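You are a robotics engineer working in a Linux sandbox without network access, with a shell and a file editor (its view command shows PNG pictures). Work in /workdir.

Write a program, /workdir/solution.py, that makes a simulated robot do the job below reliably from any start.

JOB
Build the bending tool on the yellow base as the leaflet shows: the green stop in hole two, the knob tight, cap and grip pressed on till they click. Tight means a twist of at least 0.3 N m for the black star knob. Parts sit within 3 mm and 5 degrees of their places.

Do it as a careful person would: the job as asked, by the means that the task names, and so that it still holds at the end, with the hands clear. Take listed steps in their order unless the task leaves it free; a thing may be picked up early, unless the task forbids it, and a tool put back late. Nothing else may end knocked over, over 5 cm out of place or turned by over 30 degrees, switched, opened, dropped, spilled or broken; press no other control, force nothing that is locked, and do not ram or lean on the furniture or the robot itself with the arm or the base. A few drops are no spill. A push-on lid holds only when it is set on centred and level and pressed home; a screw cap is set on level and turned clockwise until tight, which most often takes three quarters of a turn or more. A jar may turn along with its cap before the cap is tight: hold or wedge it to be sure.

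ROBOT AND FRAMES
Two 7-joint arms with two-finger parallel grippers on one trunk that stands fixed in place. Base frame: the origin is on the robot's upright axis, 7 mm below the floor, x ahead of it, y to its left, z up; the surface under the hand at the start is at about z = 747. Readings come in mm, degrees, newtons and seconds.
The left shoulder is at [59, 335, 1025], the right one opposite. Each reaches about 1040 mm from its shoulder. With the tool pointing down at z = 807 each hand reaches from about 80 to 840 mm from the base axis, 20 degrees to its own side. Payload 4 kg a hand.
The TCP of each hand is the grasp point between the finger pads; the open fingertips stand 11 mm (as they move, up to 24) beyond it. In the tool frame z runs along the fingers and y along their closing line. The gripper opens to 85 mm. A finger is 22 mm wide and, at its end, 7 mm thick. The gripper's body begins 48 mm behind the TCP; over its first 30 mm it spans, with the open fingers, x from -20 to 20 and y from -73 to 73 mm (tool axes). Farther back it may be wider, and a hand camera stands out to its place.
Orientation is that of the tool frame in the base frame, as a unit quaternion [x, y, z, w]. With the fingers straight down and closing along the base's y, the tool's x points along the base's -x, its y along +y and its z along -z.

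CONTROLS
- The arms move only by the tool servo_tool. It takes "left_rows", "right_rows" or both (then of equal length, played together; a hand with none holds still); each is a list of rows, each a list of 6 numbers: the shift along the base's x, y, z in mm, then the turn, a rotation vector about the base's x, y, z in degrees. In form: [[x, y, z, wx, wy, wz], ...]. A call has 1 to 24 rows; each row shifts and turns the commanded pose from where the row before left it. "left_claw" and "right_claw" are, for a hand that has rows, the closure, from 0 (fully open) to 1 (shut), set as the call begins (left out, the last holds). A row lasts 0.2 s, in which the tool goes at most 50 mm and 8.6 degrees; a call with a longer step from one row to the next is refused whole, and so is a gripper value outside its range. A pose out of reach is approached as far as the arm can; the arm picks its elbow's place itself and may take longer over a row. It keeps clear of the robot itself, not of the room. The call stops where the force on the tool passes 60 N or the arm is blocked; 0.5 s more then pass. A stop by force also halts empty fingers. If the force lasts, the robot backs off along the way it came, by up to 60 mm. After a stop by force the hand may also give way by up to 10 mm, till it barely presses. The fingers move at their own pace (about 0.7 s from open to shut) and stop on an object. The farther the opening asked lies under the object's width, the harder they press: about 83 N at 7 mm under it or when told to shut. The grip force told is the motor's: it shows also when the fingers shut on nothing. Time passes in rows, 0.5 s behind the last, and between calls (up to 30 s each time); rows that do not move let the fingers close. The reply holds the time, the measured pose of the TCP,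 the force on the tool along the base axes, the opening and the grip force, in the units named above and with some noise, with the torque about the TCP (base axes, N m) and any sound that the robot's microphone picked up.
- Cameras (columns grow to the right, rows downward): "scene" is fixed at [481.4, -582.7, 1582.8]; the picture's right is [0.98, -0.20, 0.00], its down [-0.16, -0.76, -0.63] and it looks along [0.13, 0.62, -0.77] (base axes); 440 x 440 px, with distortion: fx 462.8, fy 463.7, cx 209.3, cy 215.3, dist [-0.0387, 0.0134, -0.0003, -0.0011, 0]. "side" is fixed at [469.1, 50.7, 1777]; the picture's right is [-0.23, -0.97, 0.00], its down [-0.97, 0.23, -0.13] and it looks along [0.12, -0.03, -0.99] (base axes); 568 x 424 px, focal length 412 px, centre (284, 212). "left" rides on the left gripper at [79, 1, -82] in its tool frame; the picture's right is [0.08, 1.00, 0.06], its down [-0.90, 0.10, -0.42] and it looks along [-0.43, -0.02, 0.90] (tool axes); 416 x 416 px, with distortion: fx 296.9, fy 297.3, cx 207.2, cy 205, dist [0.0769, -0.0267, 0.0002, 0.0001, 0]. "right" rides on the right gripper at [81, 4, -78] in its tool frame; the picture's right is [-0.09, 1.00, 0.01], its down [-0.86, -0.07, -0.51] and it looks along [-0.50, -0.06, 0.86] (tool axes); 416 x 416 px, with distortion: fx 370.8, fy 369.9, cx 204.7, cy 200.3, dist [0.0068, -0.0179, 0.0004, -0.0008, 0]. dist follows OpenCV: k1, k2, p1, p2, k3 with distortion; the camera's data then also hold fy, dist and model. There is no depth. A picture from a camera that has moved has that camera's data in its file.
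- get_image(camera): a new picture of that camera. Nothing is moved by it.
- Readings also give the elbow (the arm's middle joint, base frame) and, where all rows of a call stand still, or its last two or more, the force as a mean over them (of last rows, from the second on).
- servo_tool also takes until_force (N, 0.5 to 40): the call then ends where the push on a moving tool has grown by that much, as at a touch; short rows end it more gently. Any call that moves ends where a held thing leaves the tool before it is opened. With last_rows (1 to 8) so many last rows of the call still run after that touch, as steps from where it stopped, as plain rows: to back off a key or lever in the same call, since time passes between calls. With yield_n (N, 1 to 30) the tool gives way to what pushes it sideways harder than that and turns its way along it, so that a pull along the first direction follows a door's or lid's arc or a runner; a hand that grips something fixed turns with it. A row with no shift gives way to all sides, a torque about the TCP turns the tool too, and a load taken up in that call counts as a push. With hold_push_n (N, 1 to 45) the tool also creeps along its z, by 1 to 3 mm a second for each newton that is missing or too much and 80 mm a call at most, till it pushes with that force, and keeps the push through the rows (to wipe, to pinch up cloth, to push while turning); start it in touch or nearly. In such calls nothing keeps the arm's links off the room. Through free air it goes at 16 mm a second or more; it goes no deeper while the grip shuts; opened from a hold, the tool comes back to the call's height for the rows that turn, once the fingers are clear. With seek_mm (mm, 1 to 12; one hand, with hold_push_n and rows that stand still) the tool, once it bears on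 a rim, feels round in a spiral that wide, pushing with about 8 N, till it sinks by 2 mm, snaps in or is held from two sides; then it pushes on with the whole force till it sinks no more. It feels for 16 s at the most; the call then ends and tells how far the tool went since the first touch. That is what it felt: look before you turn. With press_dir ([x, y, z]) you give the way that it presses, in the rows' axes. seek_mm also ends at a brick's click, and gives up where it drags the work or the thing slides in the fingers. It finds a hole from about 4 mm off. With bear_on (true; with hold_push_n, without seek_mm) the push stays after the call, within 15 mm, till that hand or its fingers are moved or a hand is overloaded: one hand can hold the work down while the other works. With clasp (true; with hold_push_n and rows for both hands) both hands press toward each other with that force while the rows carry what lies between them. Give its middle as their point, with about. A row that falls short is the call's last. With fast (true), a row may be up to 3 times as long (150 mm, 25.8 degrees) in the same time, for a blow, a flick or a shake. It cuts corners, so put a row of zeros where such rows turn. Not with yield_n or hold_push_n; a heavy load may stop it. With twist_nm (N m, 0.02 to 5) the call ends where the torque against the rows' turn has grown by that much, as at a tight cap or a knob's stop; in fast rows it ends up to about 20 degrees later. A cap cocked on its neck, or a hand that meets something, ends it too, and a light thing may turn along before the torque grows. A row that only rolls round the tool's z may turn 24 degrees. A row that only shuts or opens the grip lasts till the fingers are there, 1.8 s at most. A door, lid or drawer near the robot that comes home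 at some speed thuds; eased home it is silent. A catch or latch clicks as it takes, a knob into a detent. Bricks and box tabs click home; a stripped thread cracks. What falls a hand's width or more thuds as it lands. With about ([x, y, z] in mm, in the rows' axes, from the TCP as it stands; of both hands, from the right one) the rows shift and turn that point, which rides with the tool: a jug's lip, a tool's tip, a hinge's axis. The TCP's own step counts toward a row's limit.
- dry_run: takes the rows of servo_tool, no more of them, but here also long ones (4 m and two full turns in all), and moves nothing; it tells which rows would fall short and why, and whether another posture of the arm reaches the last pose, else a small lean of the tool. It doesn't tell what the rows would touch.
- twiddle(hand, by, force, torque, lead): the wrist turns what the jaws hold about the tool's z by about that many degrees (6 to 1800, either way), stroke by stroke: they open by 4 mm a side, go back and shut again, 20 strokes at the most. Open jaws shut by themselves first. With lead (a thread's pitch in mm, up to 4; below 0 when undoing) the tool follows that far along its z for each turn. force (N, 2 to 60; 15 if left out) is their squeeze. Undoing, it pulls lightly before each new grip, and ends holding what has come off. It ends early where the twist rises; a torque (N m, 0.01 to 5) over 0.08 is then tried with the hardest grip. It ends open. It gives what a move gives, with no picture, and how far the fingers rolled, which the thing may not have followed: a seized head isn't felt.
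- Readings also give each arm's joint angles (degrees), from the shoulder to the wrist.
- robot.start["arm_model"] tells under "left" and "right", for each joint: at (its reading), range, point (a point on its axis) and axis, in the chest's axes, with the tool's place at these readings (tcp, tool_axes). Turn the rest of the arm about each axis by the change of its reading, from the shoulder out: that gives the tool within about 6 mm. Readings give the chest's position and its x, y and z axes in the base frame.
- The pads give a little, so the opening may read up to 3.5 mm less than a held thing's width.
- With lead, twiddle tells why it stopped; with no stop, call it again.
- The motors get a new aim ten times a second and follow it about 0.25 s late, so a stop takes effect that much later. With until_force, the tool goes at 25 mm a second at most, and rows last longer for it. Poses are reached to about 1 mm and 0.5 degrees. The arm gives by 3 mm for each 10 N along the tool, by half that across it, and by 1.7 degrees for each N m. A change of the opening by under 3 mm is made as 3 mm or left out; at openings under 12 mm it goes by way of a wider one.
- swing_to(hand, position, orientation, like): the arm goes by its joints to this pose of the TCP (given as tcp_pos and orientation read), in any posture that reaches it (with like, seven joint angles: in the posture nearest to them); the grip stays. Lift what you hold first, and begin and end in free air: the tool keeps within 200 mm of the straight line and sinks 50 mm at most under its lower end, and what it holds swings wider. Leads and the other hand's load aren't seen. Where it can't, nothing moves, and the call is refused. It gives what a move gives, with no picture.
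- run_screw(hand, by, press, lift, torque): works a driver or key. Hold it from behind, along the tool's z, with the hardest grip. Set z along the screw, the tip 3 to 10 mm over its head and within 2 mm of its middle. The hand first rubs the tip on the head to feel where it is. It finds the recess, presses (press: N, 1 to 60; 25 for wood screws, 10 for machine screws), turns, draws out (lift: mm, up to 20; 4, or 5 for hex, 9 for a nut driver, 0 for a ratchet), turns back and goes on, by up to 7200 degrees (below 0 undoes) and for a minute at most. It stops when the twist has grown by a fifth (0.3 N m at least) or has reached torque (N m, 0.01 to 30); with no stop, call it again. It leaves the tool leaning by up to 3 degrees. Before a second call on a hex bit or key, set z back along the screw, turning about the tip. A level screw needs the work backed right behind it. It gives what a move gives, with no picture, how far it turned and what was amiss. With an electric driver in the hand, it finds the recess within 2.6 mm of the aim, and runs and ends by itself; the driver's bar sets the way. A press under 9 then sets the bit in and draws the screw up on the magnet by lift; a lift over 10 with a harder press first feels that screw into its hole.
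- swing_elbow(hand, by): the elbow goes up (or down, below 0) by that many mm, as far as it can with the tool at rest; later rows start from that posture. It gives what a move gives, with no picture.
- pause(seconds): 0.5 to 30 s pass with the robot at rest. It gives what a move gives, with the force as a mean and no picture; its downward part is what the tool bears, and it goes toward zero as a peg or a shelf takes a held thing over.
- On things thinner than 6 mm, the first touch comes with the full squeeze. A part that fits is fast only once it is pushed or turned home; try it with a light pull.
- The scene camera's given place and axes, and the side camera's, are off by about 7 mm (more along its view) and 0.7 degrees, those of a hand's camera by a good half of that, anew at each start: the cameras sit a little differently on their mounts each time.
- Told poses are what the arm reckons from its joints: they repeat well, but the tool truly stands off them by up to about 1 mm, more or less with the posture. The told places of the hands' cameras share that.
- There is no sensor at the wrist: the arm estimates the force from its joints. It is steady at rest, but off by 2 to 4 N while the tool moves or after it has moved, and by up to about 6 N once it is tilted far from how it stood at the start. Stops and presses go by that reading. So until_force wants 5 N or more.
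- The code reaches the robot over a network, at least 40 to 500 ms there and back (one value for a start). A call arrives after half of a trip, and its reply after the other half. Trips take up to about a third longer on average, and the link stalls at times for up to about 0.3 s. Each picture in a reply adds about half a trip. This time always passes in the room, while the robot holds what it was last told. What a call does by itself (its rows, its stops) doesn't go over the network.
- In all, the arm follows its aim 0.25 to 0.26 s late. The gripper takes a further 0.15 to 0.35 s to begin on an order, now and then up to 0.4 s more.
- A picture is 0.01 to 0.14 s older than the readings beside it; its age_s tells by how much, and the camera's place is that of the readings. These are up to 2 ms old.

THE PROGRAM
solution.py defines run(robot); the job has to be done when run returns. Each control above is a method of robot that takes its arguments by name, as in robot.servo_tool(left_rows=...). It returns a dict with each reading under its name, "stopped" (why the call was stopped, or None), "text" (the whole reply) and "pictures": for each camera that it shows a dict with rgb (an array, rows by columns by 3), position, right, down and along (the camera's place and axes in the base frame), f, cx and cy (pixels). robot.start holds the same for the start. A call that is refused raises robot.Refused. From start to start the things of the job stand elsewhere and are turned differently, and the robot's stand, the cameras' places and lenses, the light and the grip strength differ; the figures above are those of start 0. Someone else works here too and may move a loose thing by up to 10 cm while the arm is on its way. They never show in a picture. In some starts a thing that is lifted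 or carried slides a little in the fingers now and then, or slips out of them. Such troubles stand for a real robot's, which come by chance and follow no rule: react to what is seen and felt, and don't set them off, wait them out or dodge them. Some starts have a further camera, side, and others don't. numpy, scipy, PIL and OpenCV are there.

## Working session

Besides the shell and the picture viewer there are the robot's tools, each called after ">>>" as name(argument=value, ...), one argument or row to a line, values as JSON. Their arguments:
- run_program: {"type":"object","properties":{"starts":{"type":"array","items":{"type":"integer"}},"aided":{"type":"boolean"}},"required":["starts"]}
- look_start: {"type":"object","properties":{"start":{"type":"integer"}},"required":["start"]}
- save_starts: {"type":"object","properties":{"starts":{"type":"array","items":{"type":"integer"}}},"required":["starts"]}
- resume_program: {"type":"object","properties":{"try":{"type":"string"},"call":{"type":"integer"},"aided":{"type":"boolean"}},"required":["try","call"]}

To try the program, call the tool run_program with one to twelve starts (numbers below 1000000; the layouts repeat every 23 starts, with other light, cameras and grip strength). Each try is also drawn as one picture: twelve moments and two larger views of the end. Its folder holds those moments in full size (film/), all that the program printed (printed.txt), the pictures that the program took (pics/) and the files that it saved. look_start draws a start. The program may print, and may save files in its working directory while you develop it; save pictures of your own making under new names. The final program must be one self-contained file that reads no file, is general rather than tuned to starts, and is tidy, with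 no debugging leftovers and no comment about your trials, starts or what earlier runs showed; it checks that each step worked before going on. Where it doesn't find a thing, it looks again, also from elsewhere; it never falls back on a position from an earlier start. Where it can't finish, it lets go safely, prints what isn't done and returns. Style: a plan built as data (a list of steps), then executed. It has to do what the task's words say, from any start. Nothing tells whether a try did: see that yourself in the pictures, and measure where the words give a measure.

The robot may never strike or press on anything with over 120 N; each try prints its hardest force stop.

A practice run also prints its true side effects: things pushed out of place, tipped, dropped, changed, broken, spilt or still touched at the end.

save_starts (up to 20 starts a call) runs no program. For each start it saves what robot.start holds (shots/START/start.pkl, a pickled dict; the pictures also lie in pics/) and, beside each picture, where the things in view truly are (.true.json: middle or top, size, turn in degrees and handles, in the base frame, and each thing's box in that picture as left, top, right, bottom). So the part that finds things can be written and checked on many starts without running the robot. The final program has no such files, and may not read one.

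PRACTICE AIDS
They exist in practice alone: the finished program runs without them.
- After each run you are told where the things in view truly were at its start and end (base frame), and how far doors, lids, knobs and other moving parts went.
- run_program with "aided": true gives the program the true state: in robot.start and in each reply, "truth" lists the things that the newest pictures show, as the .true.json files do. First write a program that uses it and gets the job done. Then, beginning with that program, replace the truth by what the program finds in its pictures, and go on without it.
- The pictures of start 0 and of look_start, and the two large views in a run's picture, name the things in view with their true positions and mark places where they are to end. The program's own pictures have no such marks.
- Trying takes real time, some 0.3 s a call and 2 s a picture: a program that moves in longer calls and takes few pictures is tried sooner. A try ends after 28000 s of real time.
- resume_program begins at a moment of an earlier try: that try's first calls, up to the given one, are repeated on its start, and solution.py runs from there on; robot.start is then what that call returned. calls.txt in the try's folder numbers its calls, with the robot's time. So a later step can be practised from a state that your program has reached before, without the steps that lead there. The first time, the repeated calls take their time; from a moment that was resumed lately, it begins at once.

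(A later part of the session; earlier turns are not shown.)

```bash
cd /workdir && cp solution_047.py solution.py && sed -n 1,720p solution.py
```

```text
"""Builds the bending tool on the yellow base.

The hands' cameras find the parts by fitting their known shapes to the pictures. PLAN lists the steps in the
leaflet's order; each is checked by sight, feel or sound, and taken up again after a setback.
"""
import functools
import itertools
from typing import NamedTuple

import cv2
import numpy as np
from scipy import ndimage
from scipy.spatial import cKDTree
from scipy.spatial.transform import Rotation

# ---------------------------------------------------------------- geometry (mm, degrees)

X, Y, UP = np.eye(3)


def norm(v):
    return np.linalg.norm(v, axis=-1)


def unit(v):
    v = np.asarray(v, float)
    return v / (norm(v)[..., None] + 1e-12)


def wrap(angle, period=360):
    return (angle + period / 2) % period - period / 2


def ramp(value, zero, one):
    return np.clip((value - zero) / (one - zero), 0, 1)


def heading(angle):
    a = np.radians(angle)
    return np.stack([np.cos(a), np.sin(a), np.zeros_like(a)], -1)


def bearing(v):
    return np.degrees(np.arctan2(v[..., 1], v[..., 0]))


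def angle_between(a, b):
    return np.degrees(np.arctan2(norm(np.cross(a, b)), a @ b))


def turn(vector):
    return cv2.Rodrigues(np.radians(np.asarray(vector, float)))[0]


def turn_vector(matrix):
    return Rotation.from_matrix(matrix).as_rotvec(degrees=True)


def swing(a, b):
    """The rotation vector of the least turn that takes direction a to direction b."""
    return unit(np.cross(a, b)) * angle_between(a, b)


class Pose:
    """A place p and a set of axes R."""

    def __init__(self, p=(0, 0, 0), R=None):
        self.p = np.array(p, float)
        self.R = np.eye(3) if R is None else R

    def __call__(self, points):
        return np.asarray(points, float) @ self.R.T + self.p

    def __matmul__(self, other):
        return Pose(self(other.p), self.R @ other.R)

    def inv(self):
        return Pose(-self.p @ self.R, self.R.T)

    def shifted(self, by):
        return Pose(self.p + by, self.R)

    def turned(self, vector, about):
        R = turn(vector)
        return Pose(about + R @ (self.p - about), R @ self.R)

    @property
    def axis(self):
        return self.R[:, 2]

    @property
    def yaw(self):
        return bearing(self.R[:, 0])


# ---------------------------------------------------------------- shapes

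class Prism:
    """An outline (anticlockwise) drawn up from z0 to z1; a bore if hollow."""

    def __init__(self, outline, z0, z1, hollow=False, bevel=0.3):
        closed = np.vstack([outline, outline[:1]])
        run = np.r_[0, np.cumsum(norm(np.diff(closed, axis=0)))]
        at = np.linspace(0, run[-1], int(np.clip(run[-1] / 1.5, 24, 200)), endpoint=False)
        self.ring = np.stack([np.interp(at, run, c) for c in closed.T], 1)
        self.pitch = at[1]
        self.tangent = unit(np.roll(self.ring, -1, 0) - np.roll(self.ring, 1, 0))
        self.normal = self.tangent[:, ::-1] * [1, -1]
        self.z0, self.z1, self.hollow, self.bevel = z0, z1, hollow, bevel
        self.centre = self.ring.mean(0)
        inner = self.ring - self.centre - (bevel + 0.15) * self.normal
        self.radii = np.interp(np.arange(-180, 181), bearing(inner), norm(inner), period=360)

    def covers(self, xy):
        d = xy - self.centre
        return norm(d) < self.radii[np.rint(bearing(d)).astype(int) + 180]

    def edges(self, eye):
        """Points and directions of the rims and side outlines that face the eye."""
        facing = np.sum((eye[:2] - self.ring) * self.normal, 1) > 0
        rim = self.ring + self.normal * (self.bevel if self.hollow else -self.bevel)
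        points, ways = [], []
        for z, open_to_eye in ((self.z1 - self.bevel, eye[2] > self.z1), (self.z0 + self.bevel, eye[2] < self.z0)):
            seen = (facing & (not self.hollow)) | open_to_eye
            points.append(np.c_[rim[seen], np.full(seen.sum(), z)])
            ways.append(np.c_[self.tangent[seen], np.zeros(seen.sum())])
        if not self.hollow:
            heights = np.arange(self.z0 + 1.5, self.z1 - 1, max(self.pitch, 1.5))
            for i in np.flatnonzero(facing != np.roll(facing, 1)):
                points.append(np.c_[np.tile(self.ring[i], (len(heights), 1)), heights])
                ways.append(np.tile(UP, (len(heights), 1)))
        return np.vstack(points), np.vstack(ways)

    def hides(self, points, eye):
        ray = unit(eye - points)
        rise = np.where(np.abs(ray[:, 2]) < 1e-6, 1e-6, ray[:, 2])
        ends = (np.array([[self.z0 + self.bevel + 0.1], [self.z1 - self.bevel - 0.1]]) - points[:, 2]) / rise
        flat = np.maximum(norm(ray[:, :2]), 1e-6)
        nearest = np.sum((self.centre - points[:, :2]) * ray[:, :2], 1) / flat ** 2
        first = np.maximum(np.maximum(ends.min(0), 0.2), nearest - self.radii.max() / flat)
        last = np.minimum(np.minimum(ends.max(0), norm(eye - points)), nearest + self.radii.max() / flat)
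        hidden = last > first
        t = first[hidden, None] + (last - first)[hidden, None] * np.linspace(0, 1, 7)
        hidden[hidden] = self.covers(points[hidden, None, :2] + t[..., None] * ray[hidden, None, :2]).any(1)
        return hidden

    def skin(self, step):
        """Points all over the surface."""
        ring = self.ring[::max(1, int(step / self.pitch))]
        face = grid(self.centre, self.radii.max(), step)
        face = face[self.covers(face)]
        layers = [(ring, z) for z in np.linspace(self.z0, self.z1, int((self.z1 - self.z0) / step) + 2)]
        return np.vstack([np.c_[xy, np.full(len(xy), z)] for xy, z in layers + [(face, self.z0), (face, self.z1)]])


def grid(centre, half, step):
    line = np.arange(-int(half / step), int(half / step) + 1) * step
    return np.stack(np.meshgrid(line, line, indexing='ij'), -1).reshape(-1, 2) + centre[:2]


def circle(radius, at=(0, 0)):
    return heading(np.arange(0, 360, 3.))[:, :2] * np.reshape(radius, (-1, 1)) + at[:2]


def rod(diameter, z0, z1, at=(0, 0), bevel=0.3):
    return Prism(circle(diameter / 2, at), z0, z1, bevel=bevel)


def bore(diameter, z0, z1, at=(0, 0)):
    return Prism(circle(diameter / 2, at), z0, z1, hollow=True)


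def block(length, width, z0, z1, at=(0, 0)):
    return Prism(np.array([[1, 1], [-1, 1], [-1, -1], [1, -1]]) * [length / 2, width / 2] + at[:2], z0, z1)


class Shape:
    """A rigid thing made of prisms."""

    def __init__(self, *prisms):
        self.prisms = prisms
        self.solids = [p for p in prisms if not p.hollow]
        step = max(2, max(p.radii.max() for p in prisms) / 30)
        self.skin = np.vstack([p.skin(step) for p in self.solids])
        self.middle = (self.skin.min(0) + self.skin.max(0)) / 2

    def hides(self, points, eye):
        return np.any([s.hides(points, eye) for s in self.solids], 0)

    def edges(self, eye):
        points, ways = (np.vstack(a) for a in zip(*(p.edges(eye) for p in self.prisms)))
        seen = ~self.hides(points, eye)
        return points[seen], ways[seen]


# ---------------------------------------------------------------- the kit, at its nominal size

PLATE, SHOULDER, POST_TOP, PITCH = 20, 74, 94.5, 1.5
HOLES = {number: 55 * heading(angle) for number, angle in ((1, 150), (2, 190), (3, 230))}
BOLTS = [60 * heading(angle) for angle in (105, 45, -60)]
LEVER_TOP, ROLLER_SEAT, SPIGOT, SPIGOT_TOP = 22, 52, 175, 62
HEEL, BALANCE = -22 * X + LEVER_TOP * UP, 71 * X + 20 * UP


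def lever_outline():
    ends = np.vstack([circle(22), circle(13, (SPIGOT, 0))]).astype(np.float32)
    return cv2.convexHull(ends)[:, 0].astype(float)


SHAPES = {
    'base': Shape(rod(150, 0, PLATE), rod(16, PLATE, SHOULDER), rod(9, SHOULDER, POST_TOP),
                  *(bore(11.4, 0, PLATE, at) for at in HOLES.values()),
                  *(rod(17.8, PLATE, PLATE + 1.5, at) for at in BOLTS),
                  *(rod(14.4, PLATE + 1.5, PLATE + 6, at) for at in BOLTS)),
    'ring': Shape(rod(36, 0, 8), bore(16.2, 0, 8)),
    'lever': Shape(rod(36, 0, 14), Prism(lever_outline(), 14, LEVER_TOP),
                   rod(12, LEVER_TOP, SPIGOT_TOP, (SPIGOT, 0), bevel=0.6),
                   bore(15.8, 0, LEVER_TOP), bore(11.8, 14, LEVER_TOP, (ROLLER_SEAT, 0))),
    'die': Shape(rod(50, 0, 6.5), rod(44, 6.5, 17.5), rod(50, 17.5, 24), bore(15.6, 0, 24)),
    'washer': Shape(rod(34, 0, 6), bore(10.4, 0, 6)),
    'knob': Shape(rod(23.5, 0, 12.5), Prism(circle(18.4 - 2.45 * np.cos(np.radians(np.arange(0, 360, 3) * 6))), 12.5, 24),
                  bore(17, 0, 24), bore(10, 0, 24)),
    'pin': Shape(rod(12, 0, 14), rod(22, 14, 17), rod(12, 17, 37.5), rod(7.6, 37.5, 47)),
    'roller': Shape(rod(32, 0, 20), bore(11.8, 0, 20)),
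    'cap': Shape(rod(22, 0, 14, bevel=0.6)),
    'grip': Shape(rod(25.8, 0, 68.3), rod(19, 68.3, 72)),
    'stop': Shape(rod(11.6, 0, 14), rod(28, 14, 68, bevel=0.4)),
    'holder': Shape(block(224, 84, 0, 3), block(99, 35, 3, 17), *(bore(13, 3, 17, (x, 0)) for x in (-32, 32)),
                    *(rod(9, 3, 13, (x, 0)) for x in (-88, 88))),
    'rest': Shape(block(106, 16, 0, 6), *(block(14, 52, 0, 18, (x, 0)) for x in (-60, 60))),
    'stand': Shape(block(170, 76, 0, 4), block(170, 50, 4, 30), *(rod(15, 30, 163, (x, 0)) for x in (-58, 0, 58)),
                   *(rod(8, 163, 177, (x, 0)) for x in (-58, 0, 58))),
    'leaflet': Shape(block(420, 306, -1, 0, (0, 153))),
}
COLOURS = {'base': 'yellow', 'ring': 'yellow', 'lever': 'red', 'die': 'black', 'washer': 'steel', 'knob': 'black',
           'pin': 'steel', 'roller': 'steel', 'cap': 'blue', 'grip': 'black', 'stop': 'green',
           'holder': 'wood', 'rest': 'wood', 'stand': 'wood'}


# ---------------------------------------------------------------- pictures

CELL = 2.5
AREA = np.stack(np.meshgrid(np.arange(240, 1080, CELL), np.arange(-660, 720, CELL), indexing='ij'), -1)
IN_REACH = AREA[..., 0] < 960


def fingertip(opening):
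    """How far the fingertips stand beyond the TCP at this opening."""
    return np.sqrt(57.15 ** 2 - (opening / 2 - 5.5) ** 2) - 33.2


def pads(opening):
    """The finger pads as a body in the tool frame."""
    corners = [(fingertip(opening) - 4, -7, -90), (fingertip(opening) - 4, 7, 0)]
    outline = np.vstack([4 * heading(a + np.arange(0, 91, 15.))[:, :2] + (u, v) for u, v, a in corners]
                        + [[fingertip(opening) - 37.5, v] for v in (11, -11)])
    shape = Shape(Prism(outline, opening / 2, opening / 2 + 6.5, bevel=0),
                  Prism(outline, -opening / 2 - 6.5, -opening / 2, bevel=0))
    return Body('pads', Pose(R=np.c_[UP, X, Y]), 1.0, shape)


class Body:
    """A shape with a pose and a size."""

    def __init__(self, name, pose, scale, shape=None):
        self.name, self.pose, self.scale = name, pose, scale
        self.shape = shape or SHAPES[name]

    def at(self, pose):
        return Body(self.name, pose, self.scale, self.shape)

    def point(self, local):
        return self.pose(np.asarray(local, float) * self.scale)

    @property
    def middle(self):
        return self.point(self.shape.middle)

    @property
    def skin(self):
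        return self.point(self.shape.skin)

    def bottom(self):
        return self.skin[:, 2].min()

    def local(self, points):
        return self.pose.inv()(points) / self.scale

    def edges(self, eye):
        points, ways = self.shape.edges(self.local(eye))
        return self.point(points), ways @ self.pose.R.T

    def hides(self, points, eye):
        return self.shape.hides(self.local(points), self.local(eye))


class Camera:
    """A hand's camera: where it is told to sit on the tool, and where it was found to sit."""

    def __init__(self, picture, tool):
        self.told = self.mount = tool.inv() @ camera_pose(picture)
        self.casts = []


def camera_pose(picture):
    axes = np.c_[picture['right'], picture['down'], picture['along']]
    return Pose(picture['position'], Rotation.from_matrix(axes).as_matrix())


class View:
    """A picture from a hand's camera, freed of its distortion."""

    def __init__(self, picture, camera, opening):
        self.camera, self.opening = camera, opening
        self.tool = camera_pose(picture) @ camera.told.inv()
        self.focal = np.array([picture['f'], picture.get('fy', picture['f'])])
        self.middle = np.array([picture['cx'], picture['cy']])
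        self.size = np.array(picture['rgb'].shape[1::-1])
        self.lens = np.vstack([np.c_[np.diag(self.focal), self.middle], UP])
        distortion = np.array(picture.get('dist', np.zeros(5)), float)
        u, v = cv2.initUndistortRectifyMap(self.lens, distortion, None, self.lens, tuple(self.size), cv2.CV_32FC1)
        straight = cv2.remap(np.float32(picture['rgb']), u, v, cv2.INTER_CUBIC, borderMode=cv2.BORDER_REPLICATE)
        self.rgb = cv2.GaussianBlur(np.clip(straight, 0, 255), (0, 0), 0.8)
        self.framed = (np.minimum(u, v) > 2) & (u < self.size[0] - 3) & (v < self.size[1] - 3)
        self.framed[[0, -1]] = self.framed[:, [0, -1]] = False
        self.mask_fingers()
        self.grain = self.edge_directions()
        self.tint = np.log(self.rgb + 8) @ np.float32([[1 / 3, 1, 0], [1 / 3, -1, 1], [1 / 3, 0, -1]])
        self.usual = np.median(self.tint[self.clear][::7], 0)
        camera.casts.append(self.usual[1:])

    def colour(self, name):
        """Per pixel, from 0 to 1, how much it looks like this colour, judged against the bench's."""
        light, red, yellow = np.moveaxis(self.tint - np.float32([self.usual[0], *np.median(self.camera.casts, 0)]), 2, 0)
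        return self.clear * {
            'black': lambda: ramp(light, -0.2, -0.55) * ramp(np.hypot(red + 0.1, yellow + 0.1), 0.4, 0.25),
            'steel': lambda: ramp(red + yellow, -0.03, -0.13) * ramp(red + yellow, -0.7, -0.5) * ramp(light, -0.8, -0.5),
            'wood': lambda: ramp(red + yellow, 0.05, 0.18) * ramp(red, 0.35, 0.25),
            'yellow': lambda: ramp(yellow, 0.1, 0.4) * ramp(np.abs(red - 0.15), 0.4, 0.25),
            'red': lambda: ramp(red, 0.25, 0.45) * ramp(yellow - red, 0.1, -0.1),
            'green': lambda: ramp(red, -0.15, -0.35) * ramp(yellow, -0.15, 0),
            'blue': lambda: ramp(yellow, -0.25, -0.4) * ramp(red, -0.1, -0.2),
        }[name]()

    def edge_directions(self):
        """Per pixel a complex number: its angle is twice the edge's, its size near 1 on a clear edge."""
        du, dv = (cv2.Sobel(self.rgb, cv2.CV_32F, *order) / 8 for order in ((1, 0), (0, 1)))
        faint = 0.015 * (norm(self.rgb) + 30)
        grain = np.sum((dv - 1j * du) ** 2, 2) / (np.sum(du ** 2 + dv ** 2, 2) + faint ** 2)
        return grain.astype(np.complex64)

    @property
    def pose(self):
        return self.tool @ self.camera.mount

    @property
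    def sightline(self):
        """A frame between the pads whose z points away from the camera."""
        return self.tool @ Pose(15 * UP, turn(swing(UP, 15 * UP - self.camera.mount.p)))

    def pixels(self, in_camera):
        return in_camera[..., :2] / np.maximum(in_camera[..., 2:], 1) * self.focal + self.middle
< truncated lines 365-408 >
...:, None] + across[:, None] * steps[:, None])
            profile += cv2.remap(self.rgb, at[..., 0], at[..., 1], cv2.INTER_LINEAR, borderMode=cv2.BORDER_REPLICATE) / 3
        slope = norm(profile[:, 2:] - profile[:, :-2]) / (norm(profile.mean(1))[:, None] + 30)
        before, peak, after, steps = slope[:, :-2], slope[:, 1:-1], slope[:, 2:], steps[2:-2]
        merit = peak * np.exp(-(steps / reach) ** 2) * (peak >= before) * (peak >= after) * self.read(mask, at[:, 2:-2])
        best = np.arange(len(uv)), merit.argmax(1)
        before, peak, after = before[best], peak[best], after[best]
        offset = steps[best[1]] + np.clip(0.25 * (before - after) / np.minimum(before - 2 * peak + after, -1e-6), -1, 1)
        weight = peak ** 2 / (peak ** 2 + 0.035 ** 2) * (merit[best] > 0) * self.read(mask, uv)
        gain = across * self.focal / np.maximum(q[:, 2:], 1)
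        gain = np.c_[gain, -np.sum(gain * q[:, :2], 1) / np.maximum(q[:, 2], 1)]
        return offset, weight, gain @ pose.R.T


# ---------------------------------------------------------------- fitting shapes to pictures

def visible_edges(body, view, others=()):
    eye = view.pose.p
    points, ways = body.edges(eye)
    seen = view.read(view.framed, view.project(points))
    for other in others:
        seen[seen] = ~other.hides(points[seen], eye)
    return points[seen], ways[seen]


def robust_step(rows, offsets, weights, spread, drift, reach):
    """The step that best explains the offsets; drift is the way already gone, spread its likely size."""
    rows, offsets, weights = np.vstack(rows), np.concatenate(offsets), np.concatenate(weights)
    prior = 1 / np.maximum(spread, 1e-5) ** 2
    step = np.zeros(rows.shape[1])
    for width in np.array([1, 0.5, 0.3, 0.25]) * reach:
        weighted = rows.T * (weights / (1 + ((offsets - rows @ step) / width) ** 2))
        step = np.linalg.solve(weighted @ rows + np.diag(prior), weighted @ offsets - prior * drift)
    return step


def fit(body, views, shift, tilt=(0, 0, 0), others=(), reaches=(5, 4, 3, 2.5), frame=None):
    """Moves the body until its edges lie on those in the views. shift and tilt are how far it is likely
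    to be off along and about the axes of the frame. Gives the body and the share of its edges found."""
    frame = frame or body.pose
    drift, share = np.zeros(6), 0.0
    for reach in reaches:
        rows, offsets, weights, count = [], [], [], 0
        pivot = frame(drift[:3])
        for view in views:
            points, ways = visible_edges(body, view, others)
            if len(points):
                offset, weight, gain = view.find_edges(points, ways, reach, view.clear)
                rows.append(np.c_[gain @ frame.R, np.radians(np.cross(points - pivot, gain)) @ frame.R])
                offsets.append(offset)
                weights.append(weight)
                count += view.read(view.clear, view.project(points)).sum()
        if count < 10:
            return body, 0.0
        step = robust_step(rows, offsets, weights, np.r_[shift, tilt], drift, reach)
        drift += step
        body = body.at(body.pose.turned(frame.R @ step[3:], pivot).shifted(frame.R @ step[:3]))
        left = np.concatenate(offsets) - np.vstack(rows) @ step
        share = np.sum(np.concatenate(weights) * np.exp(-(left / 1.2) ** 2)) / count
    return body, share


def calibrate(base, views, reaches):
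    """Fits the base's pose and size, and with them the cameras' mounts, to the base and the fingers."""
    cameras = list(dict.fromkeys(view.camera for view in views))
    spread = np.r_[50, 50, 50, 30, 0.1, np.tile([5, 5, 5, 0.6, 0.6, 0.6], len(cameras)), np.full(3 * len(views), 0.25)]
    first_view = 5 + 6 * len(cameras)
    drift = np.zeros(len(spread))
    for reach in reaches:
        rows, offsets, weights = [], [], []
        for k, view in enumerate(views):
            fingers = pads(view.opening)
            mount, own = 5 + 6 * cameras.index(view.camera), first_view + 3 * k
            for body, mask in ((base, view.clear), (fingers.at(view.tool @ fingers.pose), view.framed)):
                points, ways = visible_edges(body, view)
                if len(points) < 10:
                    continue
                offset, weight, gain = view.find_edges(points, ways, reach, mask)
                row = np.zeros((len(points), len(spread)))
                row[:, mount:mount + 3] = -gain @ view.tool.R
                row[:, mount + 3:mount + 6] = -np.radians(np.cross(points - view.tool.p, gain)) @ view.tool.R
                if body is base:
                    arm = points - base.pose.p
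                    row[:, :3] = row[:, own:own + 3] = gain
                    row[:, 3], row[:, 4] = np.radians(np.cross(arm, gain)[:, 2]), np.sum(arm * gain, 1)
                rows.append(row)
                offsets.append(offset)
                weights.append(weight if body is base else weight * 0.2)
        step = robust_step(rows, offsets, weights, spread, drift, reach)
        drift[:first_view] += step[:first_view]
        base = base.at(base.pose.turned(step[3] * UP, base.pose.p).shifted(step[:3]))
        base.scale *= 1 + step[4]
        for camera, change in zip(cameras, step[5:first_view].reshape(-1, 6)):
            camera.mount = Pose(change[:3], turn(change[3:])) @ camera.mount
        for view in views:
            view.mask_fingers()
    return base


# ---------------------------------------------------------------- arms

SIDES = {'left': 1, 'right': -1}
SHOULDERS = {side: np.array([59, 335 * sign, 1025]) for side, sign in SIDES.items()}
UPPER_ARM, FOREARM, WRIST = 421, 314.4, 309.5
PARKED_JOINTS = [-50, 20, -28, 85, 10, 78, 0]
FINGER_GAP, WIDE_OPEN = 5, 85


class Setback(Exception):
    """A step did not go as planned."""


def tool_axes(facing, lean=0):
    """Fingers down, the camera on the side toward facing, the fingers leaning toward that side."""
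    return turn(heading(facing - 90) * lean) @ turn(facing * UP) @ np.diag([1., -1, -1])


def limbs(side, tool):
    """Roughly where the elbow and the wrist are, from the shoulder, at this pose of the tool."""
    wrist = tool.p - WRIST * tool.axis - SHOULDERS[side]
    ahead, outward = unit(wrist), unit([-wrist[1], wrist[0], 0]) * SIDES[side]
    aside = unit(unit(UP - ahead * ahead[2]) + 0.27 * outward)
    along = min((UPPER_ARM ** 2 - FOREARM ** 2 + wrist @ wrist) / (2 * norm(wrist)), UPPER_ARM - 1)
    return along * ahead + np.sqrt(UPPER_ARM ** 2 - along ** 2) * aside, wrist


def posture(side, tool):
    """Roughly, at this pose of the tool: the arm's stretch, its upper arm's slope, its wrist's twist, bend and roll."""
    elbow, wrist = limbs(side, tool)
    forearm = unit(wrist - elbow)
    fold = unit(forearm * (elbow @ forearm) - elbow) @ unit(tool.axis - forearm * (tool.axis @ forearm))
    cosines = fold, forearm @ tool.axis, unit(wrist)[2], unit(wrist) @ elbow / UPPER_ARM
    twist, bend, dip, spread = np.degrees(np.arccos(np.clip(cosines, -1, 1)))
    return norm(wrist), 90 - dip + spread, twist, bend, bearing(forearm @ tool.R)


def strain(side, tool):
    """0 for a pose that is easy for the arm, 1 at the edge of what it can do, infinite beyond."""
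    stretch, slope, twist, bend, roll = posture(side, tool)
    from_other_arm = norm((tool(-WRIST * UP) - SHOULDERS[side] * [1, -1, 1])[:2])
    worst = max(0, (stretch - 660) / 68, (360 - stretch) / 70, (slope - 74) / 16, (twist - 50) / 55,
                (40 - bend) / 22, (bend - 90) / 20, (abs(roll) - 70) / 75, (290 - from_other_arm) / 120)
    return worst ** 2 if worst <= 1 else np.inf


def moment(side, tool, weight):
    """The shoulder's load in N m, with this weight in the hand."""
    elbow, wrist = limbs(side, tool)
    return norm((19.4 * elbow + 19.1 * wrist + (10.2 + weight) * (tool.p - SHOULDERS[side]))[:2]) / 1000


def way(side, start, goal, pace=45, roll=None):
    """Poses along the straight way, a row apart; the wrist rolls the way round that its range allows."""
    leans = [swing(-UP, pose.axis) for pose in (start, goal)]
    first, last = (bearing(turn(-lean) @ pose.R[:, 0]) for lean, pose in zip(leans, (start, goal)))
    tipping = norm(leans[1] - leans[0])

    def spun(spin):
        count = int(max(norm(goal.p - start.p) / pace, (np.hypot(tipping, spin) + tipping / 2) / 8.4)) + 1
        return [Pose(start.p + t * (goal.p - start.p),
                     turn(leans[0] + t * (leans[1] - leans[0])) @ tool_axes(first + t * spin))
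                for t in np.linspace(0, 1, count + 1)]

    poses = spun(wrap(last - first))
    rolls = ([] if roll is None else [roll]) + [posture(side, pose)[-1] for pose in poses]
    laps = round((rolls[-1] - rolls[0] - wrap(np.diff(rolls)).sum()) / 360)
    return spun(wrap(last - first) + 360 * laps) if laps else poses


def rows_along(poses):
    return [[*(b.p - a.p), *turn_vector(b.R @ a.R.T)] for a, b in zip(poses, poses[1:])]


class Hand:
    """An arm with its gripper and camera; load is the part that it holds, in the tool frame."""

    def __init__(self, robot, side):
        self.robot, self.side, self.reply = robot, side, robot.start
        self.aim, self.load, self.bias, self.last_seen, self.sounds = self.tool, None, None, None, ''
        self.camera = Camera(robot.start['pictures'].get(side) or self.picture(), self.tool)
        self.parking = Pose([430, 560 * SIDES[side], 1060], tool_axes(30 * SIDES[side]))

    def reading(self, name):
        return np.array(self.reply[f'{self.side}_{name}'], float)

    @property
    def tool(self):
        return Pose(self.reading('tcp_pos'), Rotation.from_quat(self.reading('orientation')).as_matrix())

    @property
    def opening(self):
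        return float(self.reading('gripper_width'))

    @property
    def roll(self):
        return -SIDES[self.side] * self.reading('joint angles')[6]

    @property
    def touched(self):
        return 'as much as was asked' in (self.reply['stopped'] or '')

    @property
    def laden(self):
        return bool(self.load) and self.reading('grip_force') > 1.5 and self.opening > 3

    def carried(self, tool=None):
        return self.load.at((tool or self.tool) @ self.load.pose)

    def note(self, reply):
        self.reply = reply
        self.sounds += f" {reply.get('heard') or ''}"

    def picture(self):
        return self.robot.get_image(camera=self.side)['pictures'][self.side]

    def look(self):
        self.rest()
        return View(self.picture(), self.camera, self.opening)

    def rest(self, seconds=0.5):
        self.note(self.robot.pause(seconds=seconds))

    def twist(self, samples=6):
        """The mean torque about the upright."""
        total = 0
        for _ in range(samples):
            self.rest()
            total += self.reading('torque')[2]
        return total / samples

    def send(self, rows, **options):
        """Plays the rows; tells whether they ran to their end."""
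        for first in range(0, len(rows), 24):
            options[f'{self.side}_rows'] = np.array(rows[first:first + 24], float).tolist()
            self.note(self.robot.servo_tool(**options))
            if self.reply['stopped'] or 'out of reach' in self.reply['text']:
                self.aim = self.tool
                return False
        return True

    def move(self, goal, pace, **options):
        """Goes straight to the goal, more slowly if the arm can't keep up; tells whether it touched nothing."""
        start, line = self.aim, unit(goal.p - self.aim.p)
        ended = self.send(rows_along(way(self.side, start, goal, pace, self.roll)), **options)
        if ended:
            self.aim = goal
        elif self.touched:
            self.aim = Pose(start.p + line * (line @ (self.tool.p - start.p)), self.tool.R)
        elif 'was blocked;' in self.reply['text'] and pace > 4 and norm(self.reading('ft_force')) < 15:
            return self.move(goal, pace / 3, **options)
        else:
            raise Setback(f"the {self.side} hand was stopped ({self.reply['stopped'] or 'out of reach'})")
        return ended

    def go(self, goal, pace=45, **options):
        """Moves through free air."""
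        if not self.move(goal, pace, **options):
            raise Setback(f'the {self.side} hand touched something')
        self.allow_for_sag()

    def allow_for_sag(self):
        """In free air: lets later moves make up for how far the arm hangs off its aim."""
        aim, tool = self.aim, self.tool
        self.aim = Pose((aim.p + tool.p) / 2, turn(turn_vector(tool.R @ aim.R.T) / 2) @ aim.R)

    def lower(self, goal, force=8):
        """Goes down to the goal or until it touches, and eases off; gives how far above the goal it got."""
        self.move(goal, 2, until_force=force)
        reached = self.tool.p[2]
        if reached > self.aim.p[2] + 1:
            self.move(self.aim.shifted((reached - self.aim.p[2]) * UP), 10)
        return reached - goal.p[2]

    def push_down(self, force):
        self.send(np.zeros((6, 6)), hold_push_n=force, press_dir=[0, 0, -1])
        self.aim = self.tool

    def unwind(self):
        """From free air: parks the arm in its usual posture if it has wound itself up at the shoulder."""
        joints = self.reading('joint angles')
        if joints[1] < 0 or np.abs(joints - PARKED_JOINTS).max() > 45:
            self.note(self.robot.swing_to(hand=self.side, position=self.parking.p.tolist(), like=PARKED_JOINTS,
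                                          orientation=Rotation.from_matrix(self.parking.R).as_quat().tolist()))
            self.aim = self.tool

    def open_to(self, opening):
        self.send(np.zeros((1, 6)), **{f'{self.side}_claw': float(np.clip(1 - opening / WIDE_OPEN, 0, 1))})

    def let_go(self):
        self.open_to(self.opening + 2 * FINGER_GAP)
        self.aim, self.load = self.tool, None


# ---------------------------------------------------------------- finding things

# How a thing may lie: the tilt of its axis, its height over the bench, and the turns worth trying.
ONCE, ROUND, FINE = (0,), range(0, 360, 12), range(0, 360, 4)
USUAL_WAYS = {
    'holder': [(0, 0, FINE[:45])], 'rest': [(0, 0, FINE[:45])], 'stand': [(0, 0, FINE[:45])],
    'ring': [(0, 8, ONCE), (0, 2, ONCE)], 'washer': [(0, 8, ONCE), (0, 2, ONCE)], 'lever': [(3, 2, FINE)],
    'die': [(0, 0, ONCE)], 'knob': [(0, 0, ROUND[:5])], 'pin': [(0, 1, ONCE)], 'roller': [(0, 0, ONCE)],
    'cap': [(0, 0, ONCE)], 'grip': [(90, 0, ROUND[:15])], 'stop': [(0, 0, ONCE)],
}
REVERSIBLE = 'ring', 'washer', 'die', 'roller'
LYING = {'lever': 4.7, 'pin': 103.5, **dict.fromkeys((*REVERSIBLE, 'knob', 'cap', 'grip', 'stop'), 90)}
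TUMBLED_WAYS = {
    **dict.fromkeys((*REVERSIBLE, 'cap'), [(90, 0, ROUND[:15])]),
    'knob': [(180, 0, ROUND[:5]), (59, 0, ROUND), (90, 0, ROUND)], 'pin': [(103.5, 0, ROUND)],
    'grip': [(0, 0, ONCE), (180, 0, ONCE)], 'stop': [(90, 0, ROUND), (180, 0, ONCE)],
    'lever': [(85, 0, FINE), (-85, 0, FINE)],
}


def all_ways(name):
```

```bash
cd /workdir && cmp solution.py solution_047.py && echo restored && ls runs | tail -3; sed -n 1283,1322p solution.py; sed -n 1690,1803p solution.py; grep -n -i "truth\|open(\|pickle\|DEV\|start [0-9]\|trial\|debug" solution.py
```

```text
restored
047_start222
047_start223
048_start213

# ---------------------------------------------------------------- the job

class Step(NamedTuple):
    """A part, the thing that carries it, and its seat on that thing. entry is how far above the seat it
    meets its post or hole, lip where the fit gets close, proud where the hand leaves it; from there it
    slides home or the finish takes it there."""
    part: str
    on: str
    seat: np.ndarray
    entry: float
    lip: float
    proud: float = 0
    finish: str = ''


PLAN = [
    Step('ring', 'base', 20 * UP, entry=74.5, lip=54, proud=8),
    Step('lever', 'base', 28 * UP, entry=66.5, lip=46),
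    Step('lever', 'base', 28 * UP, entry=66.5, lip=46, finish='align'),
    Step('die', 'base', 50 * UP, entry=44.5, lip=24),
    Step('washer', 'base', 74 * UP, entry=20.5, lip=20.5),
    Step('knob', 'base', 80 * UP, entry=14.5, lip=14.5, proud=8.3, finish='screw'),
    Step('pin', 'lever', ROLLER_SEAT * X + 8 * UP, entry=14, lip=14),
    Step('roller', 'lever', ROLLER_SEAT * X + 25 * UP, entry=30, lip=20.5),
    Step('cap', 'lever', ROLLER_SEAT * X + 46 * UP, entry=9, lip=9, proud=1.3, finish='press'),
    Step('grip', 'lever', SPIGOT * X + LEVER_TOP * UP, entry=40, lip=40, proud=1.3, finish='press'),
    Step('stop', 'base', HOLES[2] + 6 * UP, entry=14, lip=14),
    Step('lever', 'base', 28 * UP, entry=66.5, lip=46, finish='straighten'),
]
STEPS = {step.part: step for step in reversed(PLAN)}
ROUGH_BENCH = 742
TIGHT = 0.55
LEVER_DROOP, LEVER_TOPPLES = 0.9, 38
POKES = [radius * heading(angle) for radius, count in ((0, 1), (0.9, 5), (1.8, 9), (2.8, 12))
         for angle in np.arange(count) * 360 / count]


class Job:
    """The two hands and what they know of the bench."""
        return self.seat(step, step.proud).shifted(shift) @ spin @ hand.load.pose.inv()

    def insert(self, step, target):
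        """Lowers the load onto its seat."""
        hand, spin = self.hand, self.seat(step, step.proud).inv() @ target
        entry, lip = (np.array([step.entry, step.lip]) - step.proud) * self.base.scale
        goal = target @ hand.load.pose.inv()
        self.shunned.append((hand.side, goal))
        self.travel(goal.shifted((entry + 25) * UP))
        for height in (entry + 12, entry + 6, lip + 4):
            goal = self.sight(step, spin)
            if not hand.move(goal.shifted(height * target.axis), 3, until_force=8):
                break
            hand.allow_for_sag()
        if step.part == 'lever':
            goal = self.start_lever(goal @ hand.load.pose, lip)
        if step.part == 'grip':
            goal = self.feel_down(goal, target.axis, entry - 14, 7)
            hand.open_to(0)
            hand.lower(goal.shifted(-3 * target.axis), force=12)
        else:
            self.feel_down(goal, target.axis, 0, max(min(8, 0.6 * entry), lip - 12))
        self.shunned.pop()

    def tipping(self):
        """How far the lever seems to have tipped between the pads, hub up."""
        view = self.hand.look()
        held = self.hand.carried(view.tool)
        seen, _ = fit_held(held, view, 0)
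        return turn_vector(held.pose.R.T @ seen.pose.R)[1]

    def start_lever(self, target, lip):
        """Gets the lever's bore over the shoulder of the post; gives the tool's pose for having it rest on its seat.
        Where the bore catches, the lever tips before any force is felt, so this goes by sight."""
        hand, level = self.hand, self.tipping()
        for poke in POKES[:15]:
            goal = target.shifted(0.4 * target.R[:, 0] + 0.7 * poke) @ hand.load.pose.inv()
            for depth in (-5, 5, 12):
                hand.move(goal.shifted((lip - depth) * UP), 2, until_force=10)
                tipped = self.tipping() - level
                if abs(tipped) > 1.3:
                    break
            else:
                return goal
            hand.load = hand.load.at(hand.load.pose.turned(tipped * hand.load.pose.R[:, 1], hand.load.point(BALANCE)))
            if abs(tipped) > 8 or angle_between(hand.load.pose.axis, -UP) > 35:
                break
        raise Setback('the lever would not go onto the post')

    def feel_down(self, goal, axis, height, slack):
        """Gets down along the axis to this height over the goal, feeling about for the way in where the load
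        is held up; gives the goal as it was felt to be."""
        hand = self.hand
        for count, poke in enumerate(POKES):
            if count:
                hand.move(hand.aim.shifted(2 * UP), 10)
                hand.move(goal.shifted(poke + (hand.aim.p[2] - goal.p[2]) * axis), 10)
            short = hand.lower(goal.shifted(poke + (height - 3) * axis), force=min(8 + count, 14)) - 3
            if short < slack:
                return goal.shifted(poke)
        raise Setback(f'the {hand.load.name} would not go down onto its seat')

    def hold_in_place(self, name, angle=0):
        """Takes hold of a part that is on the tool, such that the hand can follow it round the post by this angle."""
        part, grasps = self.things[name], SPIGOT_GRASPS if name == 'lever' else GRASPS[name]
        transfer = plan_transfer(self.room(name), part, [part.pose.turned(angle * UP, self.base.pose.p)], 0, grasps, self.shunned)
        if not transfer.side:
            raise Setback(f'neither hand can take hold of the {name}')
        self.take_hold(name, transfer)

    def push_heel(self, depth):
        """Pushes the lever down behind the post, which frees its bore from the load of its long end."""
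        plan = plan_push(self.room('lever'), self.things['lever'], depth, self.shunned)
        if not plan:
            raise Setback('neither hand can push the lever down')
        hand, tool = self.use(plan[0]), plan[1]
        self.travel(tool.shifted(60 * UP))
        hand.open_to(0)
        hand.go(tool.shifted(10 * UP), 5, until_force=12)
        hand.lower(tool.shifted(-(depth + 12) * UP), force=40)

    def settle(self, step):
        """Sees that the part is on its seat, pushing it down if it has stuck on the way."""
        for _ in range(3):
            height = self.inspect(step)
            if height < 2.5:
                return
            if not self.entered(step):
                break
            if step.part == 'lever':
                self.push_heel(height)
            else:
                self.hold_in_place(step.part)
                self.hand.lower(self.hand.aim.shifted((step.proud - height - 5) * UP), force=25)
            self.release()
        raise Setback(f'the {step.part} does not sit on its seat')

    def press(self, step):
        """Presses the part harder and harder until it clicks."""
        if not self.hand.load:
            self.hold_in_place(step.part)
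            self.hand.open_to(0)
        hand = self.hand
        for force in (12, 22, 30, 36, 41, 45):
            if 'snap' not in hand.sounds:
                hand.push_down(force)
        for _ in range(4):
            if 'snap' not in hand.sounds:
                hand.send([[0, 0, -1, 0, 0, 0]])
        hand.push_down(1)
        self.release()
        if 'snap' not in hand.sounds:
            raise Setback(f'the {step.part} did not click')
```

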